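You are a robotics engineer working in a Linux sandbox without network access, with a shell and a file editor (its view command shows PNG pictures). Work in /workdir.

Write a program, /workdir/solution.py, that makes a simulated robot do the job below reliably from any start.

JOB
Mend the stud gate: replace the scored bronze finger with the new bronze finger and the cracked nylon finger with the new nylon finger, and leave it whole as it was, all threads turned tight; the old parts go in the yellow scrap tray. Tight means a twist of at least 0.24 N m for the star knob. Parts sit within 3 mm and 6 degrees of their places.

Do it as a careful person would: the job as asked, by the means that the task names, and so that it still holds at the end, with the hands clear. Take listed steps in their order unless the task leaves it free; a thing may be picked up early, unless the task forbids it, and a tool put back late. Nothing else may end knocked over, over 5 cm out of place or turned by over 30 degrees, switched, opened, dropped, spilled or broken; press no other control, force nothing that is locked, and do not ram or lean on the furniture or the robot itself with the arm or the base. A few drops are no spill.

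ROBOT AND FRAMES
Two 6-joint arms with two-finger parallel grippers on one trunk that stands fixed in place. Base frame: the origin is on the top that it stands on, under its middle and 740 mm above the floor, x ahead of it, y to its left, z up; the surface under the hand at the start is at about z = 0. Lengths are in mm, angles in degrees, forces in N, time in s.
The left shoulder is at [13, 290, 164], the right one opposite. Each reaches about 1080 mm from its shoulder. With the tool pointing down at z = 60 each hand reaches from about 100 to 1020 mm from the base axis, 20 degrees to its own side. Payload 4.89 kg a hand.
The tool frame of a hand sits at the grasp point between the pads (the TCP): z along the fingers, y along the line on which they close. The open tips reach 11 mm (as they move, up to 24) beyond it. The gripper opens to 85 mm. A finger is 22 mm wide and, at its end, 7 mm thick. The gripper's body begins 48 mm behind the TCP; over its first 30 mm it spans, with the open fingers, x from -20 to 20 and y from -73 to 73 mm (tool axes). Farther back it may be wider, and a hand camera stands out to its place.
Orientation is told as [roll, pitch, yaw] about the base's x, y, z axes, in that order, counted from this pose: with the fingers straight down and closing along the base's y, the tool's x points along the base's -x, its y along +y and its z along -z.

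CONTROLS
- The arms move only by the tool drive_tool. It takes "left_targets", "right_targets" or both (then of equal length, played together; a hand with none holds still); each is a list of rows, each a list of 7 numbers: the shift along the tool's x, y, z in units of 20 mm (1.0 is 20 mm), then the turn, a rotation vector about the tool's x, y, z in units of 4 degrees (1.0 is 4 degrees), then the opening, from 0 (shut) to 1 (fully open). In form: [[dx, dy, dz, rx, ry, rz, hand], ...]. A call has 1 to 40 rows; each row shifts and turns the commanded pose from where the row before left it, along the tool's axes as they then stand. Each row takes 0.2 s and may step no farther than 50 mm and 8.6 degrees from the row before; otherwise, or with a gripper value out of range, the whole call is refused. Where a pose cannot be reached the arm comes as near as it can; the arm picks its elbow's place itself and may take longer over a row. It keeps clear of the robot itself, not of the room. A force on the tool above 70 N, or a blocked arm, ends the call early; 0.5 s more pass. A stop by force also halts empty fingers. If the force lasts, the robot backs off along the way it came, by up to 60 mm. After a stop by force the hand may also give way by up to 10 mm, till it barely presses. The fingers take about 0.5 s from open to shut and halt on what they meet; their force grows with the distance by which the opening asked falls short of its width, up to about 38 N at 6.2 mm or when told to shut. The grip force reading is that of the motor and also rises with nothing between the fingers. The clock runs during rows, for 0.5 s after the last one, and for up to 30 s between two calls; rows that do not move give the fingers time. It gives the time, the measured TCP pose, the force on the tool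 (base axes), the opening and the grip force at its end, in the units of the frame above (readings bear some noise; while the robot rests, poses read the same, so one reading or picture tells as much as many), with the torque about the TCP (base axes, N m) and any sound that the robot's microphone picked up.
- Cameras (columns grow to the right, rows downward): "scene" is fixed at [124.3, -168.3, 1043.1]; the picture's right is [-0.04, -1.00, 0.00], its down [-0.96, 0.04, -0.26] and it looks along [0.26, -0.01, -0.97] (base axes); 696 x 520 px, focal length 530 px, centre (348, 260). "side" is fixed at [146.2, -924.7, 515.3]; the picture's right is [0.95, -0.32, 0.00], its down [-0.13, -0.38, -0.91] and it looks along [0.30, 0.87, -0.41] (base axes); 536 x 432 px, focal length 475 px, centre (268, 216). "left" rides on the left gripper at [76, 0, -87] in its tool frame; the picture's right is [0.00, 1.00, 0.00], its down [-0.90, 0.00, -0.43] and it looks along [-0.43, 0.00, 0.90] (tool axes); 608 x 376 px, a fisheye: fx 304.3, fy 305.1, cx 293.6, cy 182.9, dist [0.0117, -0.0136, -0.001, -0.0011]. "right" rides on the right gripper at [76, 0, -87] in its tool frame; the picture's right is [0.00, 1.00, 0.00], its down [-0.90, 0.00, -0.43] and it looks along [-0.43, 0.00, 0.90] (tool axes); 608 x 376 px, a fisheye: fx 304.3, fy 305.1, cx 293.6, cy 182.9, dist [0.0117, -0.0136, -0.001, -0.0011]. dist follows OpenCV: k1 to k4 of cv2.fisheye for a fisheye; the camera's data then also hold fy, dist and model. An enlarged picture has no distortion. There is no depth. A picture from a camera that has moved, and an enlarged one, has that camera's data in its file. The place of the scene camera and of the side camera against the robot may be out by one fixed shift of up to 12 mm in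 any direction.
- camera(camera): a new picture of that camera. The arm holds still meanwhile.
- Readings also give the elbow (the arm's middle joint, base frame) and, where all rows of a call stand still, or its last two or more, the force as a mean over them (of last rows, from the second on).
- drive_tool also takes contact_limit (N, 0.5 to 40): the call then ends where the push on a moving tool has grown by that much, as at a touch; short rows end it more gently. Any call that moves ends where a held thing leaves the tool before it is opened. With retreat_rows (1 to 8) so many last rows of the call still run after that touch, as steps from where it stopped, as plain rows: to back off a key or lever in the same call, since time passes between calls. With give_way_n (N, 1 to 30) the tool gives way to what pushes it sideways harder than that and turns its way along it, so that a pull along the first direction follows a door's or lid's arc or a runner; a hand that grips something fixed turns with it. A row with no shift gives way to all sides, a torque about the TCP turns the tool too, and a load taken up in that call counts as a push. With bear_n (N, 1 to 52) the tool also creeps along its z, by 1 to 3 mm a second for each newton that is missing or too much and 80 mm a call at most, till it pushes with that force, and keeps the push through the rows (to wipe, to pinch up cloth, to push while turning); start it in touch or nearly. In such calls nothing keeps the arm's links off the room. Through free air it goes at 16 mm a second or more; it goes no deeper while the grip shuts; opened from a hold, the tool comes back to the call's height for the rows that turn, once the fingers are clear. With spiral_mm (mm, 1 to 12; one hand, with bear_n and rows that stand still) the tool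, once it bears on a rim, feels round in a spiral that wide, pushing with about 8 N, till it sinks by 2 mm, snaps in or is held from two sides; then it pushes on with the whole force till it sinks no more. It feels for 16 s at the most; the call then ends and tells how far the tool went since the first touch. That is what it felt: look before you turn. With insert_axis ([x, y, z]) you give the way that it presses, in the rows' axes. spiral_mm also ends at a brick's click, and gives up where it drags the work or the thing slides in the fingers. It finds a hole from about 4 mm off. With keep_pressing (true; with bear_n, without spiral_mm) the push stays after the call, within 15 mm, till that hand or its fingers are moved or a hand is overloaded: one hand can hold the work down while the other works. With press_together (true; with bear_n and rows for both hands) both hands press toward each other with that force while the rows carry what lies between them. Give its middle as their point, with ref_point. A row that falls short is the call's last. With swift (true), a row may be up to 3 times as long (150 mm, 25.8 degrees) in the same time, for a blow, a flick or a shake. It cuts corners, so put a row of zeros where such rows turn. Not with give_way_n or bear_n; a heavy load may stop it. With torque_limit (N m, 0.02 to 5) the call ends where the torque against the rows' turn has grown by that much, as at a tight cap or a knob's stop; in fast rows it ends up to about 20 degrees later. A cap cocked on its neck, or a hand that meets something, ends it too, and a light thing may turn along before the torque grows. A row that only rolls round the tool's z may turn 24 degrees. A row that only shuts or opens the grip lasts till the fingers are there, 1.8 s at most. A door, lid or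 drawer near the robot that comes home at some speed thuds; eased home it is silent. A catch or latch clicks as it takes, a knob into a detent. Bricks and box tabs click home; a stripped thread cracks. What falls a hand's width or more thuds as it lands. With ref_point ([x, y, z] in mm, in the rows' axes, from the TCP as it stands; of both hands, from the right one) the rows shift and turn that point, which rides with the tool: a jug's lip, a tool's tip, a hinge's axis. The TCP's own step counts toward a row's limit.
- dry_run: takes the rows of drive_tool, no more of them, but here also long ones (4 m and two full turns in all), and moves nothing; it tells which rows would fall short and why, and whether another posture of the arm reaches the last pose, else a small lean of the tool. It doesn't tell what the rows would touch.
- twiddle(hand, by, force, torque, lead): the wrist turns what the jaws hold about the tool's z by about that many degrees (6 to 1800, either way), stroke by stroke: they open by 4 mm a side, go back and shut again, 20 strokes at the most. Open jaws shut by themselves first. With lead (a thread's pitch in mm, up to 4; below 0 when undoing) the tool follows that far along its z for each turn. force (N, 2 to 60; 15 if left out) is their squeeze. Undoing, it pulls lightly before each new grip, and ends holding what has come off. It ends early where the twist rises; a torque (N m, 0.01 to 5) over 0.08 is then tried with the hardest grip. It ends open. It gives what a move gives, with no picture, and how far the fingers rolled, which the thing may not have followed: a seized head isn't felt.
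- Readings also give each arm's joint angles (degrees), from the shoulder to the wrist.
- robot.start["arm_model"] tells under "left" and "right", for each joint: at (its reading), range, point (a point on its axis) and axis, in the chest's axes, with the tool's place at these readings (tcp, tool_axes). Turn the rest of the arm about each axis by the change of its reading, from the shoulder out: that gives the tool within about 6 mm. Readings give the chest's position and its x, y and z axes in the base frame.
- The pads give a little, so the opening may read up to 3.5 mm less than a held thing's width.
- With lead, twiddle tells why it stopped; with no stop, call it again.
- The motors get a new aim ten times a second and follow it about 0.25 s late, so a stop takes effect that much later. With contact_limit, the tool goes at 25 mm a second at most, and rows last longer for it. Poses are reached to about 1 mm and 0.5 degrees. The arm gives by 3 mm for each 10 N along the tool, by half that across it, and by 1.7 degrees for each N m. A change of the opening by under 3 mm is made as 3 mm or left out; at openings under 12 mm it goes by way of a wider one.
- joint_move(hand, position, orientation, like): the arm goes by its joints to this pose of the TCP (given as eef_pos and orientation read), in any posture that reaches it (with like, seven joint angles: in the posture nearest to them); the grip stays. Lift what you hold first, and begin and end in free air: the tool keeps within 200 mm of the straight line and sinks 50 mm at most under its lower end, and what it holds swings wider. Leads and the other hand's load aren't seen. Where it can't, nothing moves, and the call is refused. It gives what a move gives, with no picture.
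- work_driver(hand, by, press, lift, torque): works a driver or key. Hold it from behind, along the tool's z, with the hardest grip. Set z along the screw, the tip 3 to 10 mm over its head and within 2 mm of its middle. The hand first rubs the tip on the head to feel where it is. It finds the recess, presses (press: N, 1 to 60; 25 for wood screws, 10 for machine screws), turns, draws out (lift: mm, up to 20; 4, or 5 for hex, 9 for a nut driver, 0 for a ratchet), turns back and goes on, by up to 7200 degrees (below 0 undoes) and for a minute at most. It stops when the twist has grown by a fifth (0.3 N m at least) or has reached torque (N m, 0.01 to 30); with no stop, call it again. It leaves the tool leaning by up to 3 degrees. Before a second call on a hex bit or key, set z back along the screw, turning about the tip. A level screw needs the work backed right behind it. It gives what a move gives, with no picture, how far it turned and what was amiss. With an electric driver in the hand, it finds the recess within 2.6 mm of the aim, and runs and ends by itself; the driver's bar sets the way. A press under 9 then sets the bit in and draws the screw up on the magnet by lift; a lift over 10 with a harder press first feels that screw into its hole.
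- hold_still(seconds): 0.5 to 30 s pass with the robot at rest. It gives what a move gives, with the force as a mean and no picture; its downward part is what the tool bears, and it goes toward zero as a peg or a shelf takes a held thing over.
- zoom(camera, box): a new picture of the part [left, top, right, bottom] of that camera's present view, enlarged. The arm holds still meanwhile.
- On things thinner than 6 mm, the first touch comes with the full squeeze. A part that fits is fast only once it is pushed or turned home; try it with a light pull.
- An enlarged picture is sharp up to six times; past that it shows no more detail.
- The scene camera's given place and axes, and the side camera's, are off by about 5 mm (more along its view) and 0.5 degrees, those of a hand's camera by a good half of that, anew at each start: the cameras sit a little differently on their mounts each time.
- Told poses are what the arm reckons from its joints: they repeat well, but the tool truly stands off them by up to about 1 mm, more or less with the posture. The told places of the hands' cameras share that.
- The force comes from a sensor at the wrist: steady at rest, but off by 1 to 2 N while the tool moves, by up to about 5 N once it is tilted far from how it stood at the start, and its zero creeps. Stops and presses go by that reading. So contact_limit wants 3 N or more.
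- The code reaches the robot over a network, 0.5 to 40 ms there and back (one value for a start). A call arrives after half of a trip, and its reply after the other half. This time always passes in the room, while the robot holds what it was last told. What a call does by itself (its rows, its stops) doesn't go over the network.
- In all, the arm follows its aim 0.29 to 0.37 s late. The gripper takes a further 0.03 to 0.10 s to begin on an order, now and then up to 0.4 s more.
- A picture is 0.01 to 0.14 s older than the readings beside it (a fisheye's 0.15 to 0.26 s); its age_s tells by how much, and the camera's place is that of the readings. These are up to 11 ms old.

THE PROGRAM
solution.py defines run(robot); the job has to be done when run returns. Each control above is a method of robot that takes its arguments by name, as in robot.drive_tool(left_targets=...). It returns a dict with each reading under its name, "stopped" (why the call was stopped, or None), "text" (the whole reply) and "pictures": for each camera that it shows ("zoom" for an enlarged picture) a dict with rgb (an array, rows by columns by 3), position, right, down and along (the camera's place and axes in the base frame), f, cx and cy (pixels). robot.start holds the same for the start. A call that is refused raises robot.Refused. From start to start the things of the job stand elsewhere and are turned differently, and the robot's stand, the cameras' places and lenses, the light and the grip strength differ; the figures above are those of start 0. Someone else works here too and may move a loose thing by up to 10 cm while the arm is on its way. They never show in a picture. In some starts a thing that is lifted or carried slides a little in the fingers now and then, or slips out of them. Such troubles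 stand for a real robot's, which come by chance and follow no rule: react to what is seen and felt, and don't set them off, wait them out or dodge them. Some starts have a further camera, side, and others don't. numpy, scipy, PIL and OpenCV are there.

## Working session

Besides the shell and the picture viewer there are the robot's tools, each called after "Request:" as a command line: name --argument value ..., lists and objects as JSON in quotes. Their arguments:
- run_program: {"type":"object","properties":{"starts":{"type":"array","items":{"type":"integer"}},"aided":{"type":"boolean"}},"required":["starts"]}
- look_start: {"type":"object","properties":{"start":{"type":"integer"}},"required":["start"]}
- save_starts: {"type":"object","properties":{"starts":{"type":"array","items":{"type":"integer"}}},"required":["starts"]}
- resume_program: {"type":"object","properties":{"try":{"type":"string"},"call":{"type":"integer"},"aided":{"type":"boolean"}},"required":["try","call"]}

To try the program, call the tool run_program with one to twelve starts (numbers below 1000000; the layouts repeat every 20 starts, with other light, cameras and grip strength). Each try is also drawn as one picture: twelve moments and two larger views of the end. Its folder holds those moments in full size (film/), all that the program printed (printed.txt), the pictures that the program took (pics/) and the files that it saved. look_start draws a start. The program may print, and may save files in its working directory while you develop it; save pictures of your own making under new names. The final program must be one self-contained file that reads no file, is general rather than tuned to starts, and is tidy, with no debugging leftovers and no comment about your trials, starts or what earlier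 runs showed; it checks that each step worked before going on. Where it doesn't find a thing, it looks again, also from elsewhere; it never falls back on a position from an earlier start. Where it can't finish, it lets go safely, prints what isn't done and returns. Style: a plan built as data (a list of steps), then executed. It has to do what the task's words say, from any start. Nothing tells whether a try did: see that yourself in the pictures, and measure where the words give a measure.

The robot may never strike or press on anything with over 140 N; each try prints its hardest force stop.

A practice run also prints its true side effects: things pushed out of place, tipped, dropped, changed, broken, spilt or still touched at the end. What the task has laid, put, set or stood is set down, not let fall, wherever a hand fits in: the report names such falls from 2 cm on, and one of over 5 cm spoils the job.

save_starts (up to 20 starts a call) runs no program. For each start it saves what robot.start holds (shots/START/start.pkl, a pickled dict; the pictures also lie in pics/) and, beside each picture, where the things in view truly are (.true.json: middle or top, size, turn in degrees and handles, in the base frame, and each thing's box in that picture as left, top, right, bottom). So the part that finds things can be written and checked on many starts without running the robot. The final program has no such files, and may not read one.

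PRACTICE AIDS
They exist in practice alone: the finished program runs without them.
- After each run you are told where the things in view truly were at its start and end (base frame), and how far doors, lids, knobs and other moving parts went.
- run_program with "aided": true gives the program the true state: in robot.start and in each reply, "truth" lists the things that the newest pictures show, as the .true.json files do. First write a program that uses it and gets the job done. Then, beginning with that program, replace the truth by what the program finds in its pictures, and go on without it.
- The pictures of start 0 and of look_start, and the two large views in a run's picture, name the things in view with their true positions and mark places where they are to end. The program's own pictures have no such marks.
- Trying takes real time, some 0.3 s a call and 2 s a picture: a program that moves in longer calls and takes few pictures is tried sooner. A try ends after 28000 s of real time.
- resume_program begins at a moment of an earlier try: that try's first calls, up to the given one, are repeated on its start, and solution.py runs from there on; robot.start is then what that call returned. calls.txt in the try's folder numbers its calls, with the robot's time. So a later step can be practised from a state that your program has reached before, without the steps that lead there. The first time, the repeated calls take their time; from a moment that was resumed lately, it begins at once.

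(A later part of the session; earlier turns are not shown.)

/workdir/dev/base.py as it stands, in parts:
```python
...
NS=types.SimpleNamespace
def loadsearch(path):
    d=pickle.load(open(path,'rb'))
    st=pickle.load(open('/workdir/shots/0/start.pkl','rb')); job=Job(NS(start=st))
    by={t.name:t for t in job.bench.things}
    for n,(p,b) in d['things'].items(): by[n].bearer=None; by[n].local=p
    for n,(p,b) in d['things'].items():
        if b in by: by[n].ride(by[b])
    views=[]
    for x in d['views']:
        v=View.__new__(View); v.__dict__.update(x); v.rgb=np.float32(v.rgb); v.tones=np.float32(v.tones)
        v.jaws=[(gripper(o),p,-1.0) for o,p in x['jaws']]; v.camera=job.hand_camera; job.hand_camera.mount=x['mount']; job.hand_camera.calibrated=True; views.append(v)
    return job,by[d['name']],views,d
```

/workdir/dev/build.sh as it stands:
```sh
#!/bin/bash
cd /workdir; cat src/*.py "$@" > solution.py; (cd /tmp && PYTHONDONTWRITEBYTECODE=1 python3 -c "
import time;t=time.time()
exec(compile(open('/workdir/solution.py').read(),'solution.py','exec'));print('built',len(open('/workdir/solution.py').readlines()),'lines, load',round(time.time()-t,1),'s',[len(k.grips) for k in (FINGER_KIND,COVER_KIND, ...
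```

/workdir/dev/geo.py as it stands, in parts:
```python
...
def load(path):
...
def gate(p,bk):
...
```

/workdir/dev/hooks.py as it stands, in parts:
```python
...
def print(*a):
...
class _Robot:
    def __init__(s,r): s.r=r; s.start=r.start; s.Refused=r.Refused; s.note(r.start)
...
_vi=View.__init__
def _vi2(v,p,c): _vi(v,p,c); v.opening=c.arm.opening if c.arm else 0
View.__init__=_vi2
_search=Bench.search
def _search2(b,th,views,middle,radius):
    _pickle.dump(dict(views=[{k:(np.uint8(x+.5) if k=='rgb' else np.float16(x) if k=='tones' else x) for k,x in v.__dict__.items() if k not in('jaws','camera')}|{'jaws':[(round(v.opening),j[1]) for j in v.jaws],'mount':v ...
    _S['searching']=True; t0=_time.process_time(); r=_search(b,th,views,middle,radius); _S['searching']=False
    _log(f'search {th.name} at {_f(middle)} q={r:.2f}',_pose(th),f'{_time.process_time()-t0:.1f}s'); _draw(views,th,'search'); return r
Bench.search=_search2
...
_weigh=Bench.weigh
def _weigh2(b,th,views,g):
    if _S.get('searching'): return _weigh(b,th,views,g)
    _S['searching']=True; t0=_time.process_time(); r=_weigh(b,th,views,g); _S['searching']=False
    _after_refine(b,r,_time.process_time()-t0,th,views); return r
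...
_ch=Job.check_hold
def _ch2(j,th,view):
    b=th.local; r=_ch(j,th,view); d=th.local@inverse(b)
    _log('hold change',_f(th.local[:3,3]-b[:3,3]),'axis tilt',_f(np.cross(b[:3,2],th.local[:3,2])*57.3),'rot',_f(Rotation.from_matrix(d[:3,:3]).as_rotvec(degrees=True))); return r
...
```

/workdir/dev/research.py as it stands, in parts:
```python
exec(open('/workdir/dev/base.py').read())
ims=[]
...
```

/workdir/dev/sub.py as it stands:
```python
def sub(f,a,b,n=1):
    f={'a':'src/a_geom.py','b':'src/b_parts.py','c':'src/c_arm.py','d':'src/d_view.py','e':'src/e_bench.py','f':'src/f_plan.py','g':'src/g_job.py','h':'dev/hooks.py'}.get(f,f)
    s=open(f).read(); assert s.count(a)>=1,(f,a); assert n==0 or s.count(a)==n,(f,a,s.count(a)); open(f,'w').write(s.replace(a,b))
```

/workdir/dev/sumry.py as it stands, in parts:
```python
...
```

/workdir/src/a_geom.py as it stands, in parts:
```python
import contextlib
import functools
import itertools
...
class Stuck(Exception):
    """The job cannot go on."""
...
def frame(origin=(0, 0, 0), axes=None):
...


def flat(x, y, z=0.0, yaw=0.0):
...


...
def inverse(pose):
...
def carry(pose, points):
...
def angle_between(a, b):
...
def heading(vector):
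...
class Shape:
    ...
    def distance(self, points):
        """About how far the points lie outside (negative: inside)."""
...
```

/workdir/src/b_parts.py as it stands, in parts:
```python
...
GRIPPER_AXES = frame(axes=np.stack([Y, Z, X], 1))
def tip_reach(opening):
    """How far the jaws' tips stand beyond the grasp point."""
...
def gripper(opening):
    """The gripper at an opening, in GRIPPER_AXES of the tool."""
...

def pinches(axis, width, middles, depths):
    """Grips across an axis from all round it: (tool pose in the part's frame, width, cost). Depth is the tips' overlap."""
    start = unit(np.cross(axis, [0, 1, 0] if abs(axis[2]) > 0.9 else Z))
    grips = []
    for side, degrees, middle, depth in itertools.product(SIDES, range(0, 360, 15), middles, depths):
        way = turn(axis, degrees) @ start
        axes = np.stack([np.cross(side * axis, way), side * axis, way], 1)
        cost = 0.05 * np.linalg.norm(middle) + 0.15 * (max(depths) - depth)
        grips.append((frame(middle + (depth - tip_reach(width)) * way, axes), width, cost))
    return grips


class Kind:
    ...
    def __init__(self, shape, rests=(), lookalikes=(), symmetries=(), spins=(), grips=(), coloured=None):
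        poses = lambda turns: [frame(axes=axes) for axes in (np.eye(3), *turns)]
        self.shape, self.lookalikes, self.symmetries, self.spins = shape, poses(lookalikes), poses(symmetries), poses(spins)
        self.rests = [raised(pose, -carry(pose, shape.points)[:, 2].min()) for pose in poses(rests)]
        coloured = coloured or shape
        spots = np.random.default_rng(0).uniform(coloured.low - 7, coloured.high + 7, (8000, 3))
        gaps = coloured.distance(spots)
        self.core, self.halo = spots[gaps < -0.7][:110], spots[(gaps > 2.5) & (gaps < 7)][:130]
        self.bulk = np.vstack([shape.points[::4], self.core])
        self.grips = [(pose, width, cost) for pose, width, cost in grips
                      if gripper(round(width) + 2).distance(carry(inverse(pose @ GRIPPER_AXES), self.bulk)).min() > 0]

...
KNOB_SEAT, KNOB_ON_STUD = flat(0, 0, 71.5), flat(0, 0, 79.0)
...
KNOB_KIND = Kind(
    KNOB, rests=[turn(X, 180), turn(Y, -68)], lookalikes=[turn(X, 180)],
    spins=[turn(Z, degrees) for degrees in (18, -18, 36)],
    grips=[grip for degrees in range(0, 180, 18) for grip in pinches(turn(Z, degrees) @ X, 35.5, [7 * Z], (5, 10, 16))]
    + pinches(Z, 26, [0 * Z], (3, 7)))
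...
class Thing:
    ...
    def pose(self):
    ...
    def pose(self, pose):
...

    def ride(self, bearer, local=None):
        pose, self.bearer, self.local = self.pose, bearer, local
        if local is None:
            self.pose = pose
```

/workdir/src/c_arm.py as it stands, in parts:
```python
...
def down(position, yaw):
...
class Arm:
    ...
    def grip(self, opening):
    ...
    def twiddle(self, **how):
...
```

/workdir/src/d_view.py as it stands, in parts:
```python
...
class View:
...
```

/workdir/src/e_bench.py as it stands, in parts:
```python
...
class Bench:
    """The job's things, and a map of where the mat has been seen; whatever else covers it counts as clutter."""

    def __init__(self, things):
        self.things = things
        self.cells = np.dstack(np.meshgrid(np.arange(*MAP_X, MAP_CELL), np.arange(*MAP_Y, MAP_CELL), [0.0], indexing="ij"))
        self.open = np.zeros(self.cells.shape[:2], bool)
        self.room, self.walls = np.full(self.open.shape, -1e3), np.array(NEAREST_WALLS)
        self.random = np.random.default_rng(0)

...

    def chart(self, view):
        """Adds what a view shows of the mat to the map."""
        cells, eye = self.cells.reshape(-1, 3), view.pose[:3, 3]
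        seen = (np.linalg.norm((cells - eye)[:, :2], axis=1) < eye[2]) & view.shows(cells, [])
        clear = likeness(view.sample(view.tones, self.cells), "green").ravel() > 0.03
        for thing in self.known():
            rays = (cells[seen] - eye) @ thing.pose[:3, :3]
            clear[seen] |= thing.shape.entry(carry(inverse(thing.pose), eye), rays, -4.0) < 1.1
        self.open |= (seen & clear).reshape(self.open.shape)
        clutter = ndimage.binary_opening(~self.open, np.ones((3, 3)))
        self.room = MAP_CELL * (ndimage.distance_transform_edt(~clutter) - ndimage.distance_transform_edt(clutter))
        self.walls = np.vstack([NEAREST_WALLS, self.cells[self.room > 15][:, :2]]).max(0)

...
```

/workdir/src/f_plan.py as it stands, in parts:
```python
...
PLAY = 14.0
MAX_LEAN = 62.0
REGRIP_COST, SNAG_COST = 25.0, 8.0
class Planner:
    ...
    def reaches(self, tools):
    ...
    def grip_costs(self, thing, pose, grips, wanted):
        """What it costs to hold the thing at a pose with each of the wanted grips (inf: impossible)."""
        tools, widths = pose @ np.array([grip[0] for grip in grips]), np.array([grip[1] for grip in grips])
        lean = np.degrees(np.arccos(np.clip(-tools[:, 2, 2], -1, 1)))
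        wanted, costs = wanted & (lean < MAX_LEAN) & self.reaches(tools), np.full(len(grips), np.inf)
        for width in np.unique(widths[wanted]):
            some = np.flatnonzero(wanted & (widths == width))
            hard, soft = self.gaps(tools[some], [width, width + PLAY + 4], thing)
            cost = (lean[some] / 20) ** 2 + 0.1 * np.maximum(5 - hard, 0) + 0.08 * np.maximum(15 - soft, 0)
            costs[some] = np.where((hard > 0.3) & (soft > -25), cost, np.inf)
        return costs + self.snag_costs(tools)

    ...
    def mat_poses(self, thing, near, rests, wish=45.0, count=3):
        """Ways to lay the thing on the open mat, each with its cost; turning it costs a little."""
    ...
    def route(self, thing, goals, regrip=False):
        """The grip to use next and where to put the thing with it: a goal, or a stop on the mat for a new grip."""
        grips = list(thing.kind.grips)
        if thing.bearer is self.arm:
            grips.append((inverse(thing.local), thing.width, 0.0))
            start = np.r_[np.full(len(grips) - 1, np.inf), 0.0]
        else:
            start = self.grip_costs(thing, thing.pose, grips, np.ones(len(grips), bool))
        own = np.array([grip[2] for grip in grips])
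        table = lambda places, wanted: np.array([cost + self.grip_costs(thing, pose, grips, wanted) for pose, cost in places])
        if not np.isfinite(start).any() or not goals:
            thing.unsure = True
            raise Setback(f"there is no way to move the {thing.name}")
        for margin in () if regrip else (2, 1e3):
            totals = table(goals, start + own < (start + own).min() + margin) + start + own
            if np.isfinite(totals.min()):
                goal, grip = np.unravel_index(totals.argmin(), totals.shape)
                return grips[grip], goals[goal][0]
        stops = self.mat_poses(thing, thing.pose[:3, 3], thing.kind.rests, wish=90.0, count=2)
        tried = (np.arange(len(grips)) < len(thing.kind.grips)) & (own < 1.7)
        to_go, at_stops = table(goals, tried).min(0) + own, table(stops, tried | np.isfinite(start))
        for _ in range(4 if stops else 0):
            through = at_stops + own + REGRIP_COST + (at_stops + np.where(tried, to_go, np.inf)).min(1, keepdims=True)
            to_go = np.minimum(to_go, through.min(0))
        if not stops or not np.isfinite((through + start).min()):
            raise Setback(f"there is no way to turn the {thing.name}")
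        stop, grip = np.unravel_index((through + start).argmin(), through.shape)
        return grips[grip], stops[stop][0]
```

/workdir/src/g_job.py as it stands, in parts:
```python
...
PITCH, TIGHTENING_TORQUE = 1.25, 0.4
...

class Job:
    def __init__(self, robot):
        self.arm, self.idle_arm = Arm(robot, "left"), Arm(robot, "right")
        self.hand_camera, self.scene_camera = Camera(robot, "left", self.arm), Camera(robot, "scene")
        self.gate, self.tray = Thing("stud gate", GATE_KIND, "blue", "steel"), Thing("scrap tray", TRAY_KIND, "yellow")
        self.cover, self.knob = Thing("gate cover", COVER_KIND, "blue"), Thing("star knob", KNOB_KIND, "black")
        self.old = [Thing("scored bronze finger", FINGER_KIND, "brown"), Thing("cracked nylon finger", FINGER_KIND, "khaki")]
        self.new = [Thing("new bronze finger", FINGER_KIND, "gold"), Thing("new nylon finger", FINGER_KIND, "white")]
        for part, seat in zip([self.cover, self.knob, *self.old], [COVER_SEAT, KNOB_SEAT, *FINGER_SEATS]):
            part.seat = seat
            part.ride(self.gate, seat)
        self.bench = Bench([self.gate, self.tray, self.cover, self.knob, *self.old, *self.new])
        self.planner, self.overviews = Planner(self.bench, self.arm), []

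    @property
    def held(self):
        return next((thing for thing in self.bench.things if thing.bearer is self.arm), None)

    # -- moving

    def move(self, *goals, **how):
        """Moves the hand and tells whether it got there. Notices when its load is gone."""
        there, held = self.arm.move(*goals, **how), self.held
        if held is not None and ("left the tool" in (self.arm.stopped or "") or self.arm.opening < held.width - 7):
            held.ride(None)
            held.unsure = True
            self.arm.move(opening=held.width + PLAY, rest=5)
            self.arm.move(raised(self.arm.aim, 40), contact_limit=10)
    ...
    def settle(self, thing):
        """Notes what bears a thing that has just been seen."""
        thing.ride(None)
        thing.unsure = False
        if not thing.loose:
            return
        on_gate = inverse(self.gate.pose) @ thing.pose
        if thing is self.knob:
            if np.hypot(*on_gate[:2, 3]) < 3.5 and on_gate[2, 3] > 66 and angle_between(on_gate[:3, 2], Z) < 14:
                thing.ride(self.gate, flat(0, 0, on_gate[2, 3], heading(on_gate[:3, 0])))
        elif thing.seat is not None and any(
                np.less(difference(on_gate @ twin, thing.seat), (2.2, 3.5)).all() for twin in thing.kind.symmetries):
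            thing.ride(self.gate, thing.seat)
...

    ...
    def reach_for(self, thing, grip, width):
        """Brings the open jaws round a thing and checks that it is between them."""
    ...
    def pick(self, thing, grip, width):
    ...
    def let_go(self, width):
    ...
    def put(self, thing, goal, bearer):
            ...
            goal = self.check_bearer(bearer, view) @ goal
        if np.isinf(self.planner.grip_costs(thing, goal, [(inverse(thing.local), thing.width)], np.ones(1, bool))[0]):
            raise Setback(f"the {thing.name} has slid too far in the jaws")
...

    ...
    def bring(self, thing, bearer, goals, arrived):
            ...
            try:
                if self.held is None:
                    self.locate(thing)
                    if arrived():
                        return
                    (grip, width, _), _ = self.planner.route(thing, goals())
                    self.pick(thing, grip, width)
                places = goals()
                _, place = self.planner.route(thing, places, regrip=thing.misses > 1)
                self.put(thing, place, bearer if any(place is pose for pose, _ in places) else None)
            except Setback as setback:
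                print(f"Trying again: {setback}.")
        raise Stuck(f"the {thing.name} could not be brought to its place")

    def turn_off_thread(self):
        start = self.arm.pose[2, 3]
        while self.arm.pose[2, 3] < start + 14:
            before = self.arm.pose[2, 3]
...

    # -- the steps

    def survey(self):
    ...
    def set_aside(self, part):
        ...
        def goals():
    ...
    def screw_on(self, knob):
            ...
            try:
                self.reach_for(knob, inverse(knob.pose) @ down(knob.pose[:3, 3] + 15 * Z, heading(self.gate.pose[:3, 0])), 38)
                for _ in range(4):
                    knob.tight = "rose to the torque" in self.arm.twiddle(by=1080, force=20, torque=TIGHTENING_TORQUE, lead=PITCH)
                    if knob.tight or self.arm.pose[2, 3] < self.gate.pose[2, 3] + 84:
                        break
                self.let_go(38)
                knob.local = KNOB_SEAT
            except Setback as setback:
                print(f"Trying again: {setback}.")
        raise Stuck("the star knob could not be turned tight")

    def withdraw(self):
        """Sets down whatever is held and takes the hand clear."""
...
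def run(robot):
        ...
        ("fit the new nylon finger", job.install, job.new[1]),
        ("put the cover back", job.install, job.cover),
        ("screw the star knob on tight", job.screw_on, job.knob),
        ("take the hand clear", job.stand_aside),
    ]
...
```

```bash
cd /workdir; cp -r src /tmp/src_bak1; cat > /tmp/e1.py <<'EOF'
exec(open('dev/sub.py').read())
sub('a','import contextlib\n','import collections\nimport contextlib\n')
sub('b','''def pinches(axis, width, middles, depths):
    """Grips across an axis from all round it: (tool pose in the part's frame, width, cost). Depth is the tips' overlap."""''',
'''# The tool's pose in the part's frame, the width between the jaws, a price, and the gap that the hand needs to other things.
Grip = collections.namedtuple("Grip", "pose width cost least_gap", defaults=(0.0, 0.3))


def pinches(axis, width, middles, depths):
    """Grips across an axis from all round it. Depth is by how much the tips reach past it."""''')
sub('b','grips.append((frame(middle + (depth - tip_reach(width)) * way, axes), width, cost))','grips.append(Grip(frame(middle + (depth - tip_reach(width)) * way, axes), width, cost))')
sub('b','''        self.grips = [(pose, width, cost) for pose, width, cost in grips
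                      if gripper(round(width) + 2).distance(carry(inverse(pose @ GRIPPER_AXES), self.bulk)).min() > 0]''',
'''        self.grips = [grip for grip in grips
                      if gripper(round(grip.width) + 2).distance(carry(inverse(grip.pose @ GRIPPER_AXES), self.bulk)).min() > 0]''')
sub('b','''    def ride(self, bearer, local=None):''','''    @property
    def hold(self):
        """The grip in which the hand has it. Being only an estimate, it is allowed to seem to touch things."""
        return Grip(inverse(self.local), self.width, least_gap=-3.0)

    def ride(self, bearer, local=None):''')
sub('e','''    def __init__(self, things):
        self.things = things
''','''    def __init__(self, gate, others):
        self.gate, self.things = gate, [gate, *others]
''')
sub('e','''    def chart(self, view):''','''    def on_stud(self, thing, pose):
        on_gate = inverse(self.gate.pose) @ pose
        return (thing.kind is KNOB_KIND and np.hypot(*on_gate[:2, 3]) < 3.5 and on_gate[2, 3] > 66
                and angle_between(on_gate[:3, 2], Z) < 14)

    def chart(self, view):''')
sub('f','MAX_LEAN = 62.0','MAX_LEAN, MAX_LEAN_ON_STUD = 62.0, 8.0')
sub('f','''        tools, widths = pose @ np.array([grip[0] for grip in grips]), np.array([grip[1] for grip in grips])
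        lean = np.degrees(np.arccos(np.clip(-tools[:, 2, 2], -1, 1)))
        wanted, costs = wanted & (lean < MAX_LEAN) & self.reaches(tools), np.full(len(grips), np.inf)
''','''        holds, widths, _, least_gaps = map(np.array, zip(*grips))
        tools, on_stud = pose @ holds, self.bench.on_stud(thing, pose)
        lean = np.degrees(np.arccos(np.clip(-(holds if on_stud else tools)[:, 2, 2], -1, 1)))
        wanted = wanted & (lean < (MAX_LEAN_ON_STUD if on_stud else MAX_LEAN)) & self.reaches(tools)
        costs = np.full(len(grips), np.inf)
''')
sub('f','np.where((hard > 0.3) & (soft > -25), cost, np.inf)','np.where((hard > least_gaps[some]) & (soft > -25), cost, np.inf)')
sub('f','grips.append((inverse(thing.local), thing.width, 0.0))','grips.append(thing.hold)')
sub('f','own = np.array([grip[2] for grip in grips])','own = np.array([grip.cost for grip in grips])')
sub('f','''        stops = self.mat_poses(thing, thing.pose[:3, 3], thing.kind.rests, wish=90.0, count=2)
''','''        stops = [stop for wish, count in ((45.0, 1), (90.0, 2))
                 for stop in self.mat_poses(thing, thing.pose[:3, 3], thing.kind.rests, wish, count)]
''')
sub('g','Bench([self.gate, self.tray,','Bench(self.gate, [self.tray,')
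sub('g','''        if thing is self.knob:
            if np.hypot(*on_gate[:2, 3]) < 3.5 and on_gate[2, 3] > 66 and angle_between(on_gate[:3, 2], Z) < 14:
                thing.ride(self.gate, flat(0, 0, on_gate[2, 3], heading(on_gate[:3, 0])))
''','''        if thing is self.knob:
            if self.bench.on_stud(thing, thing.pose):
                thing.ride(self.gate, flat(0, 0, on_gate[2, 3], heading(on_gate[:3, 0])))
''')
sub('g','[(inverse(thing.local), thing.width)], np.ones','[thing.hold], np.ones')
sub('g','''                    (grip, width, _), _ = self.planner.route(thing, goals())
                    self.pick(thing, grip, width)''','''                    grip, _ = self.planner.route(thing, goals())
                    self.pick(thing, grip.pose, grip.width)''')
sub('g','regrip=thing.misses > 1','regrip=thing.misses > 0')
sub('g','''        start = self.arm.pose[2, 3]
        while''','''        start, self.knob.tight = self.arm.pose[2, 3], False
        while''')
sub('g','''            try:
                self.reach_for(knob, inverse(knob.pose) @ down(knob.pose[:3, 3] + 15 * Z, heading(self.gate.pose[:3, 0])), 38)
                for _ in range(4):
                    knob.tight = "rose to the torque" in self.arm.twiddle(by=1080, force=20, torque=TIGHTENING_TORQUE, lead=PITCH)
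                    if knob.tight or self.arm.pose[2, 3] < self.gate.pose[2, 3] + 84:
                        break
                self.let_go(38)
                knob.local = KNOB_SEAT
            except Setback as setback:
                print(f"Trying again: {setback}.")
        raise Stuck("the star knob could not be turned tight")
''','''            if knob.tight:
                print("Trying again: the star knob has jammed above its seat.")
                self.set_aside(knob)
                continue
            with trying():
                self.tighten(knob)
        raise Stuck("the star knob could not be turned tight")
''')
sub('g','''            try:
                if self.held is None:''','''            with trying():
                if self.held is None:''')
sub('g','''            except Setback as setback:
                print(f"Trying again: {setback}.")
        raise Stuck(f"the {thing.name} could not''','''        raise Stuck(f"the {thing.name} could not''')
sub('g','''    # -- the steps
''','''    def tighten(self, knob):
        self.reach_for(knob, inverse(knob.pose) @ down(knob.pose[:3, 3] + 15 * Z, heading(self.gate.pose[:3, 0])), 38)
        for _ in range(4):
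            knob.tight = "rose to the torque" in self.arm.twiddle(by=1080, force=20, torque=TIGHTENING_TORQUE, lead=PITCH)
            if knob.tight or self.arm.pose[2, 3] < self.gate.pose[2, 3] + 84:
                break
        self.let_go(38)
        knob.local = KNOB_SEAT

    # -- the steps
''')
sub('g','''class Job:''','''@contextlib.contextmanager
def trying():
    """Reports a setback, so that the loop around it can try again."""
    try:
        yield
    except Setback as setback:
        print(f"Trying again: {setback}.")


class Job:''')
sub('g','''        ("put the cover back", job.install, job.cover),
        ("screw the star knob on tight", job.screw_on, job.knob),
''','''        ("see that the new bronze finger is still in its slot", job.install, job.new[0]),
        ("put the cover back", job.install, job.cover),
        ("screw the star knob on tight", job.screw_on, job.knob),
        ("see that the scored bronze finger is still in the tray", job.scrap, job.old[0]),
        ("see that the cracked nylon finger is still in the tray", job.scrap, job.old[1]),
''')
# hooks: dump holds and confirms
sub('h','''def _vi2(v,p,c): _vi(v,p,c); v.opening=c.arm.opening if c.arm else 0
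View.__init__=_vi2
''','''def _vi2(v,p,c):
    _vi(v,p,c); v.opening=c.arm.opening if c.arm else 0
    v.rec=dict(pic={k:x for k,x in p.items() if k!='rgb'},png=cv2.imencode('.png',np.asarray(p['rgb'],np.uint8))[1].tobytes(),tone=c.mat_tone.copy(),opening=v.opening,arm=c.arm.pose if c.arm else None)
View.__init__=_vi2
def _dump(tag,th,views,**k):
    j=_S['job']; _pickle.dump(dict(views=[v.rec for v in views],mount=j.hand_camera.mount,arm=j.arm.pose,things={t.name:(t.pose,'arm' if t.bearer is j.arm else getattr(t.bearer,'name',None)) for t in j.bench.things},name=th.name,truth=_S['truth'].get(th.name),**k),open(f"{tag}{_S['n']:03d}.pkl",'wb'))
''')
s=open('dev/hooks.py').read()
i=s.index("    _pickle.dump(dict(views=[{k:(np.uint8"); j=s.index('\n',i)
s=s[:i]+"    _dump('search',th,views,middle=middle,radius=radius) if th.pose is not None else None"+s[j:]
open('dev/hooks.py','w').write(s)
sub('h',"    b=th.local; r=_ch(j,th,view);","    _dump('hold',th,[view]); b=th.local; r=_ch(j,th,view);")
sub('h',"    _S['searching']=True; t0=_time.process_time(); r=_weigh(","    if th.kind is KNOB_KIND: _dump('knob',th,views,guesses=g)\n    _S['searching']=True; t0=_time.process_time(); r=_weigh(")
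s=open('dev/base.py').read(); s=s[:s.index('def loadsearch')]+'''_ST=pickle.load(open('/workdir/shots/0/start.pkl','rb'))
def loadsearch(path):
    d=pickle.load(open(path,'rb')); job=Job(NS(start=_ST)); job.arm.pose=job.arm.aim=d['arm']
    by={t.name:t for t in job.bench.things}; by['arm']=job.arm
    for n,(p,b) in d['things'].items(): by[n].bearer=None; by[n].local=p
    for n,(p,b) in d['things'].items():
        if b in by: by[n].ride(by[b])
    views=[]; cam=job.hand_camera; cam.mount=d['mount']; cam.calibrated=True
    for x in d['views']:
        cam.mat_tone=x['tone'].copy(); job.arm.pose=x['arm']; job.arm.opening=x['opening']
        views.append(View(x['pic']|{'rgb':cv2.imdecode(np.frombuffer(x['png'],np.uint8),1)},cam))
    job.arm.pose=d['arm']
    return job,by[d['name']],views,d
'''
open('dev/base.py','w').write(s)
EOF
python3 /tmp/e1.py && dev/build.sh dev/hooks.py
```

```text
0 built 1350 lines, load 1.7 s [2196, 704, 1536] 129
```

Request:
run_program --starts '[10,11,14,15,16,19]' --aided true

```text
start 10: the program ran to its end; ended at 740 s after 223 calls; force stops 0; side effects: none; picture: runs/021_start10/film.png
truly, at the start (base frame, mm): new bronze finger middle [229.0, 49.0, 10.0], turned 87.0 degrees; new nylon finger middle [290.0, 115.0, 10.0], turned -88.0 degrees; gate cover middle [330.0, -80.0, 48.0], turned -90.0 degrees; star knob middle [330.0, -80.0, 72.0], turned -90.0 degrees; scored bronze finger middle [320.0, -54.0, 40.0], turned -90.0 degrees; cracked nylon finger middle [320.0, -106.0, 40.0], turned -90.0 degrees; gate scrap top [345.0, -285.0, 4.0], turned -90.0 degrees; stud gate leaflet middle [612.0, -102.0, 133.0], turned -78.0 degrees; orange valve middle [385.0, -485.0, 24.0], turned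 -89.0 degrees; yellow scrap tray middle [345.0, -285.0, 15.0], turned -90.0 degrees; red valve middle [385.0, -543.0, 24.0], turned -87.0 degrees; yellow valve middle [385.0, -601.0, 24.0], turned -85.0 degrees; white valve middle [263.0, -485.0, 24.0], turned -95.0 degrees; tape measure middle [470.0, 343.0, 33.0], turned -85.0 degrees; green valve middle [263.0, -543.0, 24.0], turned -93.0 degrees
truly, at the end (base frame, mm): new bronze finger middle [320.0, -54.0, 40.0], turned -90.0 degrees; new nylon finger middle [321.0, -106.0, 40.0], turned -90.0 degrees; gate cover middle [330.0, -80.0, 48.0], turned -90.0 degrees; star knob middle [330.0, -80.0, 72.0], turned 42.0 degrees; scored bronze finger middle [344.0, -255.0, 14.0], turned -90.0 degrees; cracked nylon finger middle [345.0, -315.0, 14.0], turned -90.0 degrees; gate scrap top [345.0, -285.0, 4.0], turned -90.0 degrees; tape measure middle [470.0, 343.0, 33.0], turned -85.0 degrees

start 11: the program ran to its end; ended at 736 s after 225 calls; force stops 0; side effects: none; picture: runs/021_start11/film.png
truly, at the start (base frame, mm): new bronze finger middle [429.0, -14.0, 10.0], turned -146.0 degrees; new nylon finger middle [235.0, -11.0, 10.0], turned -69.0 degrees; gate cover middle [330.0, -130.0, 48.0], turned -90.0 degrees; star knob middle [330.0, -130.0, 72.0], turned -90.0 degrees; scored bronze finger middle [321.0, -104.0, 40.0], turned -90.0 degrees; cracked nylon finger middle [321.0, -156.0, 40.0], turned -90.0 degrees; gate scrap top [345.0, -335.0, 4.0], turned -90.0 degrees; stud gate leaflet middle [612.0, -19.0, 133.0], turned -97.0 degrees; orange valve middle [385.0, -535.0, 24.0], turned -89.0 degrees; red valve middle [385.0, -593.0, 24.0], turned -87.0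 degrees; yellow valve middle [385.0, -651.0, 24.0], turned -85.0 degrees; white valve middle [263.0, -535.0, 24.0], turned -95.0 degrees; green valve middle [263.0, -593.0, 24.0], turned -93.0 degrees; tape measure middle [470.0, 293.0, 33.0], turned -85.0 degrees; blue valve middle [263.0, -651.0, 24.0], turned -91.0 degrees; yellow scrap tray middle [345.0, -335.0, 15.0], turned -90.0 degrees
truly, at the end (base frame, mm): new bronze finger middle [321.0, -104.0, 40.0], turned -90.0 degrees; new nylon finger middle [320.0, -156.0, 40.0], turned -90.0 degrees; gate cover middle [330.0, -130.0, 48.0], turned -90.0 degrees; star knob middle [330.0, -130.0, 72.0], turned -102.0 degrees; scored bronze finger middle [344.0, -305.0, 14.0], turned -90.0 degrees; cracked nylon finger middle [345.0, -365.0, 14.0], turned -90.0 degrees; gate scrap top [345.0, -335.0, 4.0], turned -90.0 degrees; tape measure middle [470.0, 293.0, 33.0], turned -85.0 degrees; stud gate leaflet middle [612.0, -19.0, 133.0], turned -97.0 degrees

start 14: the program ran to its end; ended at 757 s after 242 calls; force stops 0; side effects: none; picture: runs/021_start14/film.png
truly, at the start (base frame, mm): new bronze finger middle [317.0, 136.0, 10.0], turned 40.0 degrees; new nylon finger middle [368.0, 51.0, 10.0], turned -84.0 degrees; gate cover middle [330.0, -80.0, 48.0], turned -90.0 degrees; star knob middle [330.0, -80.0, 72.0], turned -90.0 degrees; scored bronze finger middle [321.0, -54.0, 40.0], turned -90.0 degrees; cracked nylon finger middle [321.0, -106.0, 40.0], turned -90.0 degrees; gate scrap top [345.0, -285.0, 4.0], turned -90.0 degrees; stud gate leaflet middle [631.0, -149.0, 133.0], turned -100.0 degrees; tape measure middle [469.0, 343.0, 33.0], turned -85.0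 degrees; orange valve middle [385.0, -485.0, 24.0], turned -89.0 degrees; red valve middle [385.0, -543.0, 24.0], turned -87.0 degrees; yellow scrap tray middle [345.0, -285.0, 15.0], turned -90.0 degrees; yellow valve middle [385.0, -601.0, 24.0], turned -85.0 degrees; white valve middle [263.0, -485.0, 24.0], turned -95.0 degrees
truly, at the end (base frame, mm): new bronze finger middle [320.0, -54.0, 40.0], turned -90.0 degrees; new nylon finger middle [320.0, -106.0, 40.0], turned -90.0 degrees; gate cover middle [330.0, -80.0, 48.0], turned -90.0 degrees; star knob middle [330.0, -80.0, 72.0], turned 43.0 degrees; scored bronze finger middle [345.0, -255.0, 14.0], turned -90.0 degrees; cracked nylon finger middle [345.0, -315.0, 14.0], turned -90.0 degrees; gate scrap top [345.0, -285.0, 4.0], turned -90.0 degrees; tape measure middle [469.0, 343.0, 33.0], turned -85.0 degrees
504 Trying again: the gate cover met something above its place.

start 15: the program ran to its end; ended at 748 s after 223 calls; force stops 0; side effects: none; picture: runs/021_start15/film.png
truly, at the start (base frame, mm): new bronze finger middle [472.0, 11.0, 10.0], turned -24.0 degrees; new nylon finger middle [370.0, 239.0, 10.0], turned -106.0 degrees; gate cover middle [330.0, -80.0, 48.0], turned -90.0 degrees; star knob middle [330.0, -80.0, 72.0], turned -90.0 degrees; scored bronze finger middle [321.0, -54.0, 40.0], turned -90.0 degrees; cracked nylon finger middle [321.0, -106.0, 40.0], turned -90.0 degrees; gate scrap top [345.0, -285.0, 4.0], turned -90.0 degrees; stud gate leaflet middle [639.0, -110.0, 133.0], turned -94.0 degrees; tape measure middle [469.0, 343.0, 33.0], turned -85.0 degrees; orange valve middle [385.0, -485.0, 24.0], turned -89.0 degrees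; red valve middle [385.0, -543.0, 24.0], turned -87.0 degrees; yellow scrap tray middle [345.0, -285.0, 15.0], turned -90.0 degrees; yellow valve middle [385.0, -601.0, 24.0], turned -85.0 degrees; white valve middle [263.0, -485.0, 24.0], turned -95.0 degrees
truly, at the end (base frame, mm): new bronze finger middle [320.0, -54.0, 40.0], turned -90.0 degrees; new nylon finger middle [321.0, -106.0, 40.0], turned -90.0 degrees; gate cover middle [330.0, -80.0, 48.0], turned -90.0 degrees; star knob middle [330.0, -80.0, 72.0], turned -102.0 degrees; scored bronze finger middle [345.0, -255.0, 14.0], turned -90.0 degrees; cracked nylon finger middle [345.0, -315.0, 14.0], turned -90.0 degrees; gate scrap top [345.0, -285.0, 4.0], turned -90.0 degrees; tape measure middle [469.0, 343.0, 33.0], turned -85.0 degrees

start 16: the program ran to its end; ended at 843 s after 298 calls; force stops 0; side effects: none; picture: runs/021_start16/film.png
truly, at the start (base frame, mm): new bronze finger middle [425.0, 131.0, 10.0], turned -13.0 degrees; new nylon finger middle [322.0, 218.0, 10.0], turned 73.0 degrees; gate cover middle [330.0, -80.0, 48.0], turned -90.0 degrees; star knob middle [330.0, -80.0, 72.0], turned -90.0 degrees; scored bronze finger middle [321.0, -54.0, 40.0], turned -90.0 degrees; cracked nylon finger middle [321.0, -106.0, 40.0], turned -90.0 degrees; gate scrap top [345.0, -285.0, 4.0], turned -90.0 degrees; stud gate leaflet middle [593.0, -86.0, 133.0], turned -82.0 degrees; tape measure middle [469.0, 343.0, 33.0], turned -85.0 degrees; yellow scrap tray middle [345.0, -285.0, 15.0], turned -90.0 degrees; orange valve middle [385.0, -485.0, 24.0], turned -89.0 degrees
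truly, at the end (base frame, mm): new bronze finger middle [321.0, -54.0, 40.0], turned -90.0 degrees; new nylon finger middle [321.0, -106.0, 40.0], turned -90.0 degrees; gate cover middle [330.0, -80.0, 48.0], turned -90.0 degrees; star knob middle [330.0, -80.0, 72.0], turned 44.0 degrees; scored bronze finger middle [345.0, -255.0, 14.0], turned -90.0 degrees; cracked nylon finger middle [345.0, -315.0, 14.0], turned -90.0 degrees; gate scrap top [345.0, -285.0, 4.0], turned -90.0 degrees; tape measure middle [469.0, 343.0, 33.0], turned -85.0 degrees
428 Trying again: the new bronze finger met something above its place.
567 Trying again: the new bronze finger met something above its place.

start 19: the program ran to its end; ended at 827 s after 261 calls; force stops 0; side effects: none; picture: runs/021_start19/film.png
truly, at the start (base frame, mm): new bronze finger middle [295.0, 119.0, 10.0], turned -21.0 degrees; new nylon finger middle [415.0, 20.0, 10.0], turned 42.0 degrees; gate cover middle [330.0, -180.0, 48.0], turned -90.0 degrees; star knob middle [330.0, -180.0, 72.0], turned -90.0 degrees; scored bronze finger middle [321.0, -154.0, 40.0], turned -90.0 degrees; cracked nylon finger middle [321.0, -206.0, 40.0], turned -90.0 degrees; gate scrap top [345.0, -385.0, 4.0], turned -90.0 degrees; orange valve middle [385.0, -585.0, 24.0], turned -89.0 degrees; red valve middle [385.0, -643.0, 24.0], turned -87.0 degrees; stud gate leaflet middle [587.0, -193.0, 133.0], turned -93.0 degrees; yellow valve middle [385.0, -701.0, 24.0], turned -85.0 degrees; white valve middle [263.0, -585.0, 24.0], turned -95.0 degrees; green valve middle [263.0, -643.0, 24.0], turned -93.0 degrees; tape measure middle [470.0, 243.0, 33.0], turned -85.0 degrees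; blue valve middle [263.0, -701.0, 24.0], turned -91.0 degrees; yellow scrap tray middle [345.0, -385.0, 15.0], turned -90.0 degrees
truly, at the end (base frame, mm): new bronze finger middle [320.0, -154.0, 40.0], turned -90.0 degrees; new nylon finger middle [320.0, -206.0, 40.0], turned -90.0 degrees; gate cover middle [330.0, -180.0, 48.0], turned -90.0 degrees; star knob middle [330.0, -180.0, 72.0], turned -99.0 degrees; scored bronze finger middle [344.0, -415.0, 14.0], turned -90.0 degrees; cracked nylon finger middle [345.0, -356.0, 14.0], turned -90.0 degrees; gate scrap top [345.0, -385.0, 4.0], turned -90.0 degrees; tape measure middle [470.0, 243.0, 33.0], turned -85.0 degrees
392 Trying again: the scored bronze finger met something above its place.
589 Trying again: the star knob met something above its place.
```

```bash
cd /workdir; python3 dev/sumry.py runs/021_*; for s in 14 16 19; do echo == $s; grep -B9 -A3 "met something" runs/021_start$s/log.txt | cut -c1-190; done
```

```text
021_start10 740.1 #223  cpu 37.311781233 | gateS:0.89/1 gate:0.89/1 trayS:1.00/1 tray:0.79/3 bronzeS:0.86/1 bronze:0.88/11 nylonS:0.84/1 nylon:0.89/10 knob:0.59/10 cover:0.78/8 | walls [780. 625.]
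    421.7 #120    hold change [-2.2 -0.0 -0.1] axis tilt [0.0 -0.7 -0.0] rot [0.0 -0.7 0.1]
    543.1 #194    hold change [-2.9 0.6 0.9] axis tilt [-0.3 -2.8 0.0] rot [-0.3 -2.8 0.0]
021_start11 736.4 #225  cpu 37.769816214 | gateS:0.91/1 gate:0.91/1 trayS:0.99/1 tray:0.91/3 bronzeS:0.88/1 bronze:0.79/11 nylonS:0.88/1 nylon:0.87/10 knob:0.62/10 cover:0.74/8 | walls [785. 580.]
    425.1 #122    hold change [-0.5 0.6 -2.0] axis tilt [-0.4 -2.1 0.0] rot [-0.4 -2.1 0.2]
021_start14 756.5 #242  cpu 37.957506118 | gateS:0.90/1 gate:0.89/1 trayS:1.00/1 tray:0.78/3 bronzeS:0.88/1 bronze:0.89/11 nylonS:0.85/1 nylon:0.86/10 knob:0.64/10 cover:0.67/12 | walls [785. 630.]
    499.0 #178    refine gate cover x1 q=0.68 col=0.95 [330.2 -78.7 92.9] yaw -0.6 up [0.0 -2.5 57.2] TRUE d[0.2 0.3 2.9] yaw 0 tilt 0 0.0s
    499.0 #178    hold change [0.2 -0.0 -3.1] axis tilt [-0.0 -2.6 0.0] rot [-0.0 -2.6 0.7]
    508.0 #183    hold change [-0.1 0.1 5.2] axis tilt [-0.0 2.0 -0.0] rot [-0.0 2.0 -0.5]
    554.9 #213    hold change [-0.2 -0.3 4.0] axis tilt [0.2 -2.1 0.0] rot [0.2 -2.1 -0.0]
021_start15 747.7 #223  cpu 35.924976192 | gateS:0.88/1 gate:0.91/1 trayS:0.99/1 tray:0.84/3 bronzeS:0.96/1 bronze:0.87/11 nylonS:0.89/1 nylon:0.90/10 knob:0.63/10 cover:0.66/8 | walls [780. 645.]
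    334.8 #69    hold change [-1.0 0.2 0.0] axis tilt [-0.2 -2.6 0.0] rot [-0.2 -2.6 -0.0]
    553.3 #194    hold change [1.9 -0.1 -0.6] axis tilt [0.1 -1.9 0.0] rot [0.1 -1.9 -0.1]
021_start16 842.6 #298  cpu 51.000954777 | gateS:0.90/1 gate:0.92/1 trayS:0.97/1 tray:0.93/3 bronzeS:0.87/2 bronze:0.50/26 nylonS:0.97/1 nylon:0.88/10 knob:0.69/10 cover:0.81/8 | walls [775. 630.]
    315.3 #68    hold change [1.9 -0.2 0.0] axis tilt [0.2 1.6 -0.0] rot [-0.4 1.6 -36.1]
    341.9 #85    refine gate cover x1 q=0.83 col=0.94 [139.9 -122.9 28.1] yaw -0.0 up [-0.1 -1.7 57.3] TRUE d[-0.1 3.1 0.1] yaw 0 tilt 0 0.0s
    341.9 #85    hold change [2.1 -0.1 -0.5] axis tilt [0.1 -1.6 -0.0] rot [0.1 -1.6 -0.1]
    562.9 #217    hold change [0.5 0.4 -1.9] axis tilt [0.1 0.9 -0.0] rot [0.1 0.9 -0.1]
    575.1 #222    hold change [-1.5 0.1 1.3] axis tilt [0.1 -3.8 -0.0] rot [0.1 -3.8 0.2]
021_start19 826.9 #261  cpu 45.375672277 | gateS:0.87/1 gate:0.91/1 trayS:0.97/1 tray:0.92/4 bronzeS:0.90/1 bronze:0.65/15 nylonS:0.89/1 nylon:0.80/10 knob:0.58/14 cover:0.72/8 | walls [780. 540.]
    330.2 #69    hold change [0.6 0.0 0.8] axis tilt [-0.1 -3.5 0.0] rot [-0.1 -3.5 -0.0]
    388.8 #103    refine scored bronze finger x1 q=0.65 col=0.90 [347.0 -356.4 34.8] yaw -0.0 up [5.1 0.0 57.1] TRUE d[2.0 -0.4 2.8] yaw 0 tilt 0 0.0s
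    388.8 #103    hold change [-1.8 -0.4 -2.7] axis tilt [-0.1 -5.2 0.0] rot [-0.1 -5.2 0.1]
    406.6 #109    hold change [1.2 -0.5 2.2] axis tilt [0.1 1.1 0.0] rot [0.1 1.1 0.2]
    585.1 #213    refine star knob x1 q=0.59 col=0.93 [331.9 -182.2 98.4] yaw -0.2 up [2.1 -1.7 57.2] TRUE d[3.9 -2.2 2.4] yaw 7 tilt 0 0.1s
    585.1 #213    hold change [3.5 -0.1 -2.5] axis tilt [0.1 2.5 -0.0] rot [0.1 2.5 -0.1]
    602.6 #219    refine star knob x1 q=0.58 col=0.80 [335.6 -34.9 30.1] yaw -30.1 up [0.4 -0.0 57.3] TRUE d[2.6 -3.9 2.1] yaw -23 tilt 2 0.1s
    624.8 #232    hold change [-0.8 -0.1 0.6] axis tilt [0.2 -2.9 -0.0] rot [0.2 -2.9 -0.0]
== 14
 486.0 #171  route grip [0.0 0.0 14.5] way [0.0 -0.0 -1.0] w52 lean 0/0 -> [330.5 -79.0 48.2] yaw -0 up [-0.0 -0.0 1.0] 0.0s
 486.0 #171  pick gate cover
 492.1 #174    refine gate cover x1 q=0.97 col=0.94 [440.4 188.9 10.2] yaw -0.2 up [0.0 0.0 57.3] TRUE d[0.4 0.9 0.2] yaw 0 tilt 0 0.0s
 493.7 #175  route grip [0.0 0.9 14.4] way [0.0 -0.0 -1.0] w52 lean 0/0 -> [330.5 -79.0 48.2] yaw -0 up [-0.0 -0.0 1.0] 0.0s
 493.7 #175  put gate cover stud gate
 499.0 #178    refine gate cover x1 q=0.68 col=0.95 [330.2 -78.7 92.9] yaw -0.6 up [0.0 -2.5 57.2] TRUE d[0.2 0.3 2.9] yaw 0 tilt 0 0.0s
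 499.0 #178    hold change [0.2 -0.0 -3.1] axis tilt [-0.0 -2.6 0.0] rot [-0.0 -2.6 0.7]
 499.0 #178    bearer [330.3 -79.2 -0.0] yaw -0.2 up [-0.0 -0.0 57.3]
 502.6 #180    drive_tool {'contact_limit': 7} -> stopped in row 2 (left hand): the force on the tool changed by as much [330.1, -79.2, 64.5] op 51.4 F [0.1, 0.4, -1.6] T [-0.05, -0.01, 0.02
 503.7 #181  >>> Trying again: the gate cover met something above its place.
 503.7 #181  route grip [0.0 0.2 11.4] way [-0.0 0.0 -1.0] w52 lean 3/3 -> [335.0 115.0 10.2] yaw 0 up [0.0 0.0 1.0] 1.3s
 503.7 #181  put gate cover
 508.0 #183    refine gate cover x1 q=0.81 col=0.95 [335.4 114.8 21.7] yaw 0.4 up [-0.2 1.9 57.3] TRUE d[0.4 0.8 0.7] yaw 0 tilt 2 0.0s
== 16
 413.0 #127  route grip [-10.0 -0.0 27.2] way [0.0 0.0 -1.0] w16 lean 4/0 -> [320.4 -53.2 40.0] yaw 0 up [-0.0 0.0 1.0] 0.2s
 413.0 #127  pick new bronze finger
 419.2 #130    refine new bronze finger x1 q=0.97 col=0.84 [320.4 -52.0 39.3] yaw 0.0 up [-0.1 3.9 57.2] TRUE d[0.4 2.0 -0.7] yaw 0 tilt 0 0.0s
 420.7 #131  route grip [-9.8 0.0 27.7] way [0.0 0.0 -1.0] w16 lean 4/0 -> [320.4 -53.2 40.0] yaw 0 up [-0.0 0.0 1.0] 0.0s
 420.7 #131  put new bronze finger stud gate
 424.1 #134    refine new bronze finger x1 q=0.91 col=0.79 [320.9 -52.8 74.2] yaw 0.1 up [-0.0 0.4 57.3] TRUE d[0.9 1.2 -0.8] yaw 0 tilt 4 0.0s
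 424.1 #134    hold change [0.3 -0.6 -0.1] axis tilt [0.4 -0.1 0.0] rot [0.4 -0.1 0.1]
 424.1 #134    bearer [330.1 -79.3 0.0] yaw 0.1 up [-0.0 0.0 57.3]
 427.2 #136    drive_tool {'contact_limit': 7} -> stopped in row 1 (left hand): the force on the tool changed by as much [310.4, -53.1, 73.5] op 15.8 F [-0.7, 0.1, -3.4] T [-0.01, -0.04, -0.
 428.0 #137  >>> Trying again: the new bronze finger met something above its place.
 428.0 #137  route grip [-10.2 -0.5 27.6] way [0.0 -0.0 -1.0] w16 lean 0/0 -> [230.0 130.0 10.0] yaw 0 up [0.0 0.0 1.0] 4.3s
 428.0 #137  put new bronze finger
 435.4 #139    refine new bronze finger x1 q=0.97 col=0.87 [230.2 130.0 26.9] yaw 0.0 up [-0.6 0.1 57.3] TRUE d[0.2 1.0 -1.1] yaw 0 tilt 3 0.0s
--
 548.3 #210  route grip [-10.0 -0.0 27.2] way [0.0 0.0 -1.0] w16 lean 4/0 -> [320.6 -52.8 40.0] yaw 0 up [-0.0 0.0 1.0] 0.2s
 548.3 #210  pick new bronze finger
 558.0 #213    refine new bronze finger x1 q=0.89 col=0.91 [320.4 -52.6 39.6] yaw 0.3 up [-0.1 4.2 57.1] TRUE d[0.4 1.4 -0.4] yaw 0 tilt 0 0.0s
 559.5 #214  route grip [-9.4 0.0 27.9] way [0.0 0.0 -1.0] w16 lean 4/0 -> [320.6 -52.8 40.0] yaw 0 up [-0.0 0.0 1.0] 0.0s
 559.5 #214  put new bronze finger stud gate
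 562.9 #217    refine new bronze finger x1 q=0.88 col=0.82 [320.1 -52.4 76.2] yaw 0.2 up [-0.8 -0.3 57.3] TRUE d[-0.9 0.6 1.2] yaw 0 tilt 4 0.0s
 562.9 #217    hold change [0.5 0.4 -1.9] axis tilt [0.1 0.9 -0.0] rot [0.1 0.9 -0.1]
 562.9 #217    bearer [330.2 -79.3 0.0] yaw -0.1 up [-0.0 0.0 57.3]
 565.9 #219    drive_tool {'contact_limit': 7} -> stopped in row 1 (left hand): the force on the tool changed by as much [311.2, -53.7, 76.0] op 15.8 F [-0.9, -0.1, -3.4] T [0.01, -0.08, -0.
 566.7 #220  >>> Trying again: the new bronze finger met something above its place.
 566.7 #220  route grip [-9.3 -0.4 25.8] way [0.0 0.0 -1.0] w16 lean 1/1 -> [380.0 205.0 10.0] yaw 0 up [0.0 0.0 1.0] 4.8s
 566.7 #220  put new bronze finger
 575.1 #222    refine new bronze finger x1 q=0.92 col=0.87 [380.7 205.7 26.0] yaw -0.1 up [3.8 -0.1 57.2] TRUE d[0.7 0.7 0.0] yaw 0 tilt 4 0.0s
== 19
 371.2 #96  pick scored bronze finger
 381.1 #99    refine scored bronze finger x1 q=0.96 col=0.94 [320.7 -154.9 40.0] yaw -0.2 up [-0.0 0.0 57.3] TRUE d[-0.3 -0.9 -0.0] yaw 0 tilt 0 0.0s
 382.6 #100  route grip [-10.1 0.0 24.8] way [0.0 0.0 -1.0] w16 lean 0/0 -> [345.3 -355.9 14.0] yaw -0 up [0.0 -0.0 1.0] 0.1s
 382.6 #100  put scored bronze finger scrap tray
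 388.8 #103    refine scored bronze finger x1 q=0.65 col=0.90 [347.0 -356.4 34.8] yaw -0.0 up [5.1 0.0 57.1] TRUE d[2.0 -0.4 2.8] yaw 0 tilt 0 0.0s
 388.8 #103    hold change [-1.8 -0.4 -2.7] axis tilt [-0.1 -5.2 0.0] rot [-0.1 -5.2 0.1]
 388.8 #103    refine scrap tray x1 q=0.95 col=0.94 [344.8 -385.4 -0.0] yaw -0.1 up [0.0 -0.0 57.3] 0.0s
 388.8 #103    bearer [344.8 -385.4 -0.0] yaw -0.1 up [0.0 -0.0 57.3]
 391.5 #105    drive_tool {'contact_limit': 7} -> stopped in row 2 (left hand): the force on the tool changed by as much [335.1, -355.2, 42.9] op 16.0 F [0.8, 0.2, -2.6] T [-0.03, 0.15, 0.0]
 392.3 #106  >>> Trying again: the scored bronze finger met something above its place.
 392.3 #106  route grip [-9.8 0.4 23.1] way [-0.1 -0.0 -1.0] w16 lean 5/5 -> [575.0 145.0 10.0] yaw 0 up [0.0 0.0 1.0] 5.0s
 392.3 #106  put scored bronze finger
 406.6 #109    refine scored bronze finger x1 q=0.98 col=0.94 [574.4 144.0 25.2] yaw 0.0 up [-0.9 -0.0 57.3] TRUE d[0.4 -1.0 -0.8] yaw 0 tilt 1 0.0s
--
 571.6 #206  route grip [0.0 -0.0 14.0] way [-0.0 0.0 -1.0] w35.5 lean 0/0 -> [329.8 -180.5 79.0] yaw -0 up [-0.0 0.0 1.0] 0.2s
 571.6 #206  pick star knob
 576.5 #209    refine star knob x1 q=0.69 col=0.86 [333.7 -34.0 13.0] yaw 179.8 up [-0.0 0.0 57.3] TRUE d[-1.3 -0.0 0.0] yaw 180 tilt 0 0.1s
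 578.1 #210  route grip [-0.7 0.5 14.2] way [-0.0 0.0 -1.0] w35.5 lean 0/0 -> [329.8 -180.5 79.0] yaw -0 up [-0.0 0.0 1.0] 0.0s
 578.1 #210  put star knob stud gate
 585.1 #213    refine star knob x1 q=0.59 col=0.93 [331.9 -182.2 98.4] yaw -0.2 up [2.1 -1.7 57.2] TRUE d[3.9 -2.2 2.4] yaw 7 tilt 0 0.1s
 585.1 #213    hold change [3.5 -0.1 -2.5] axis tilt [0.1 2.5 -0.0] rot [0.1 2.5 -0.1]
 585.1 #213    bearer [329.9 -180.6 -0.0] yaw -0.3 up [-0.0 0.0 57.3]
 587.8 #215    drive_tool {'contact_limit': 7} -> stopped in row 2 (left hand): the force on the tool changed by as much [326.7, -178.5, 95.6] op 35.6 F [0.6, 0.3, 0.8] T [-0.05, 0.11, 0.01]
 588.7 #216  >>> Trying again: the star knob met something above its place.
 588.7 #216  route grip [-3.1 2.1 11.9] way [-0.0 0.0 -1.0] w35.5 lean 3/2 -> [335.0 -35.0 13.0] yaw -30 up [0.0 0.0 1.0] 3.8s
 588.7 #216  put star knob
 602.6 #219    refine star knob x1 q=0.58 col=0.80 [335.6 -34.9 30.1] yaw -30.1 up [0.4 -0.0 57.3] TRUE d[2.6 -3.9 2.1] yaw -23 tilt 2 0.1s
```

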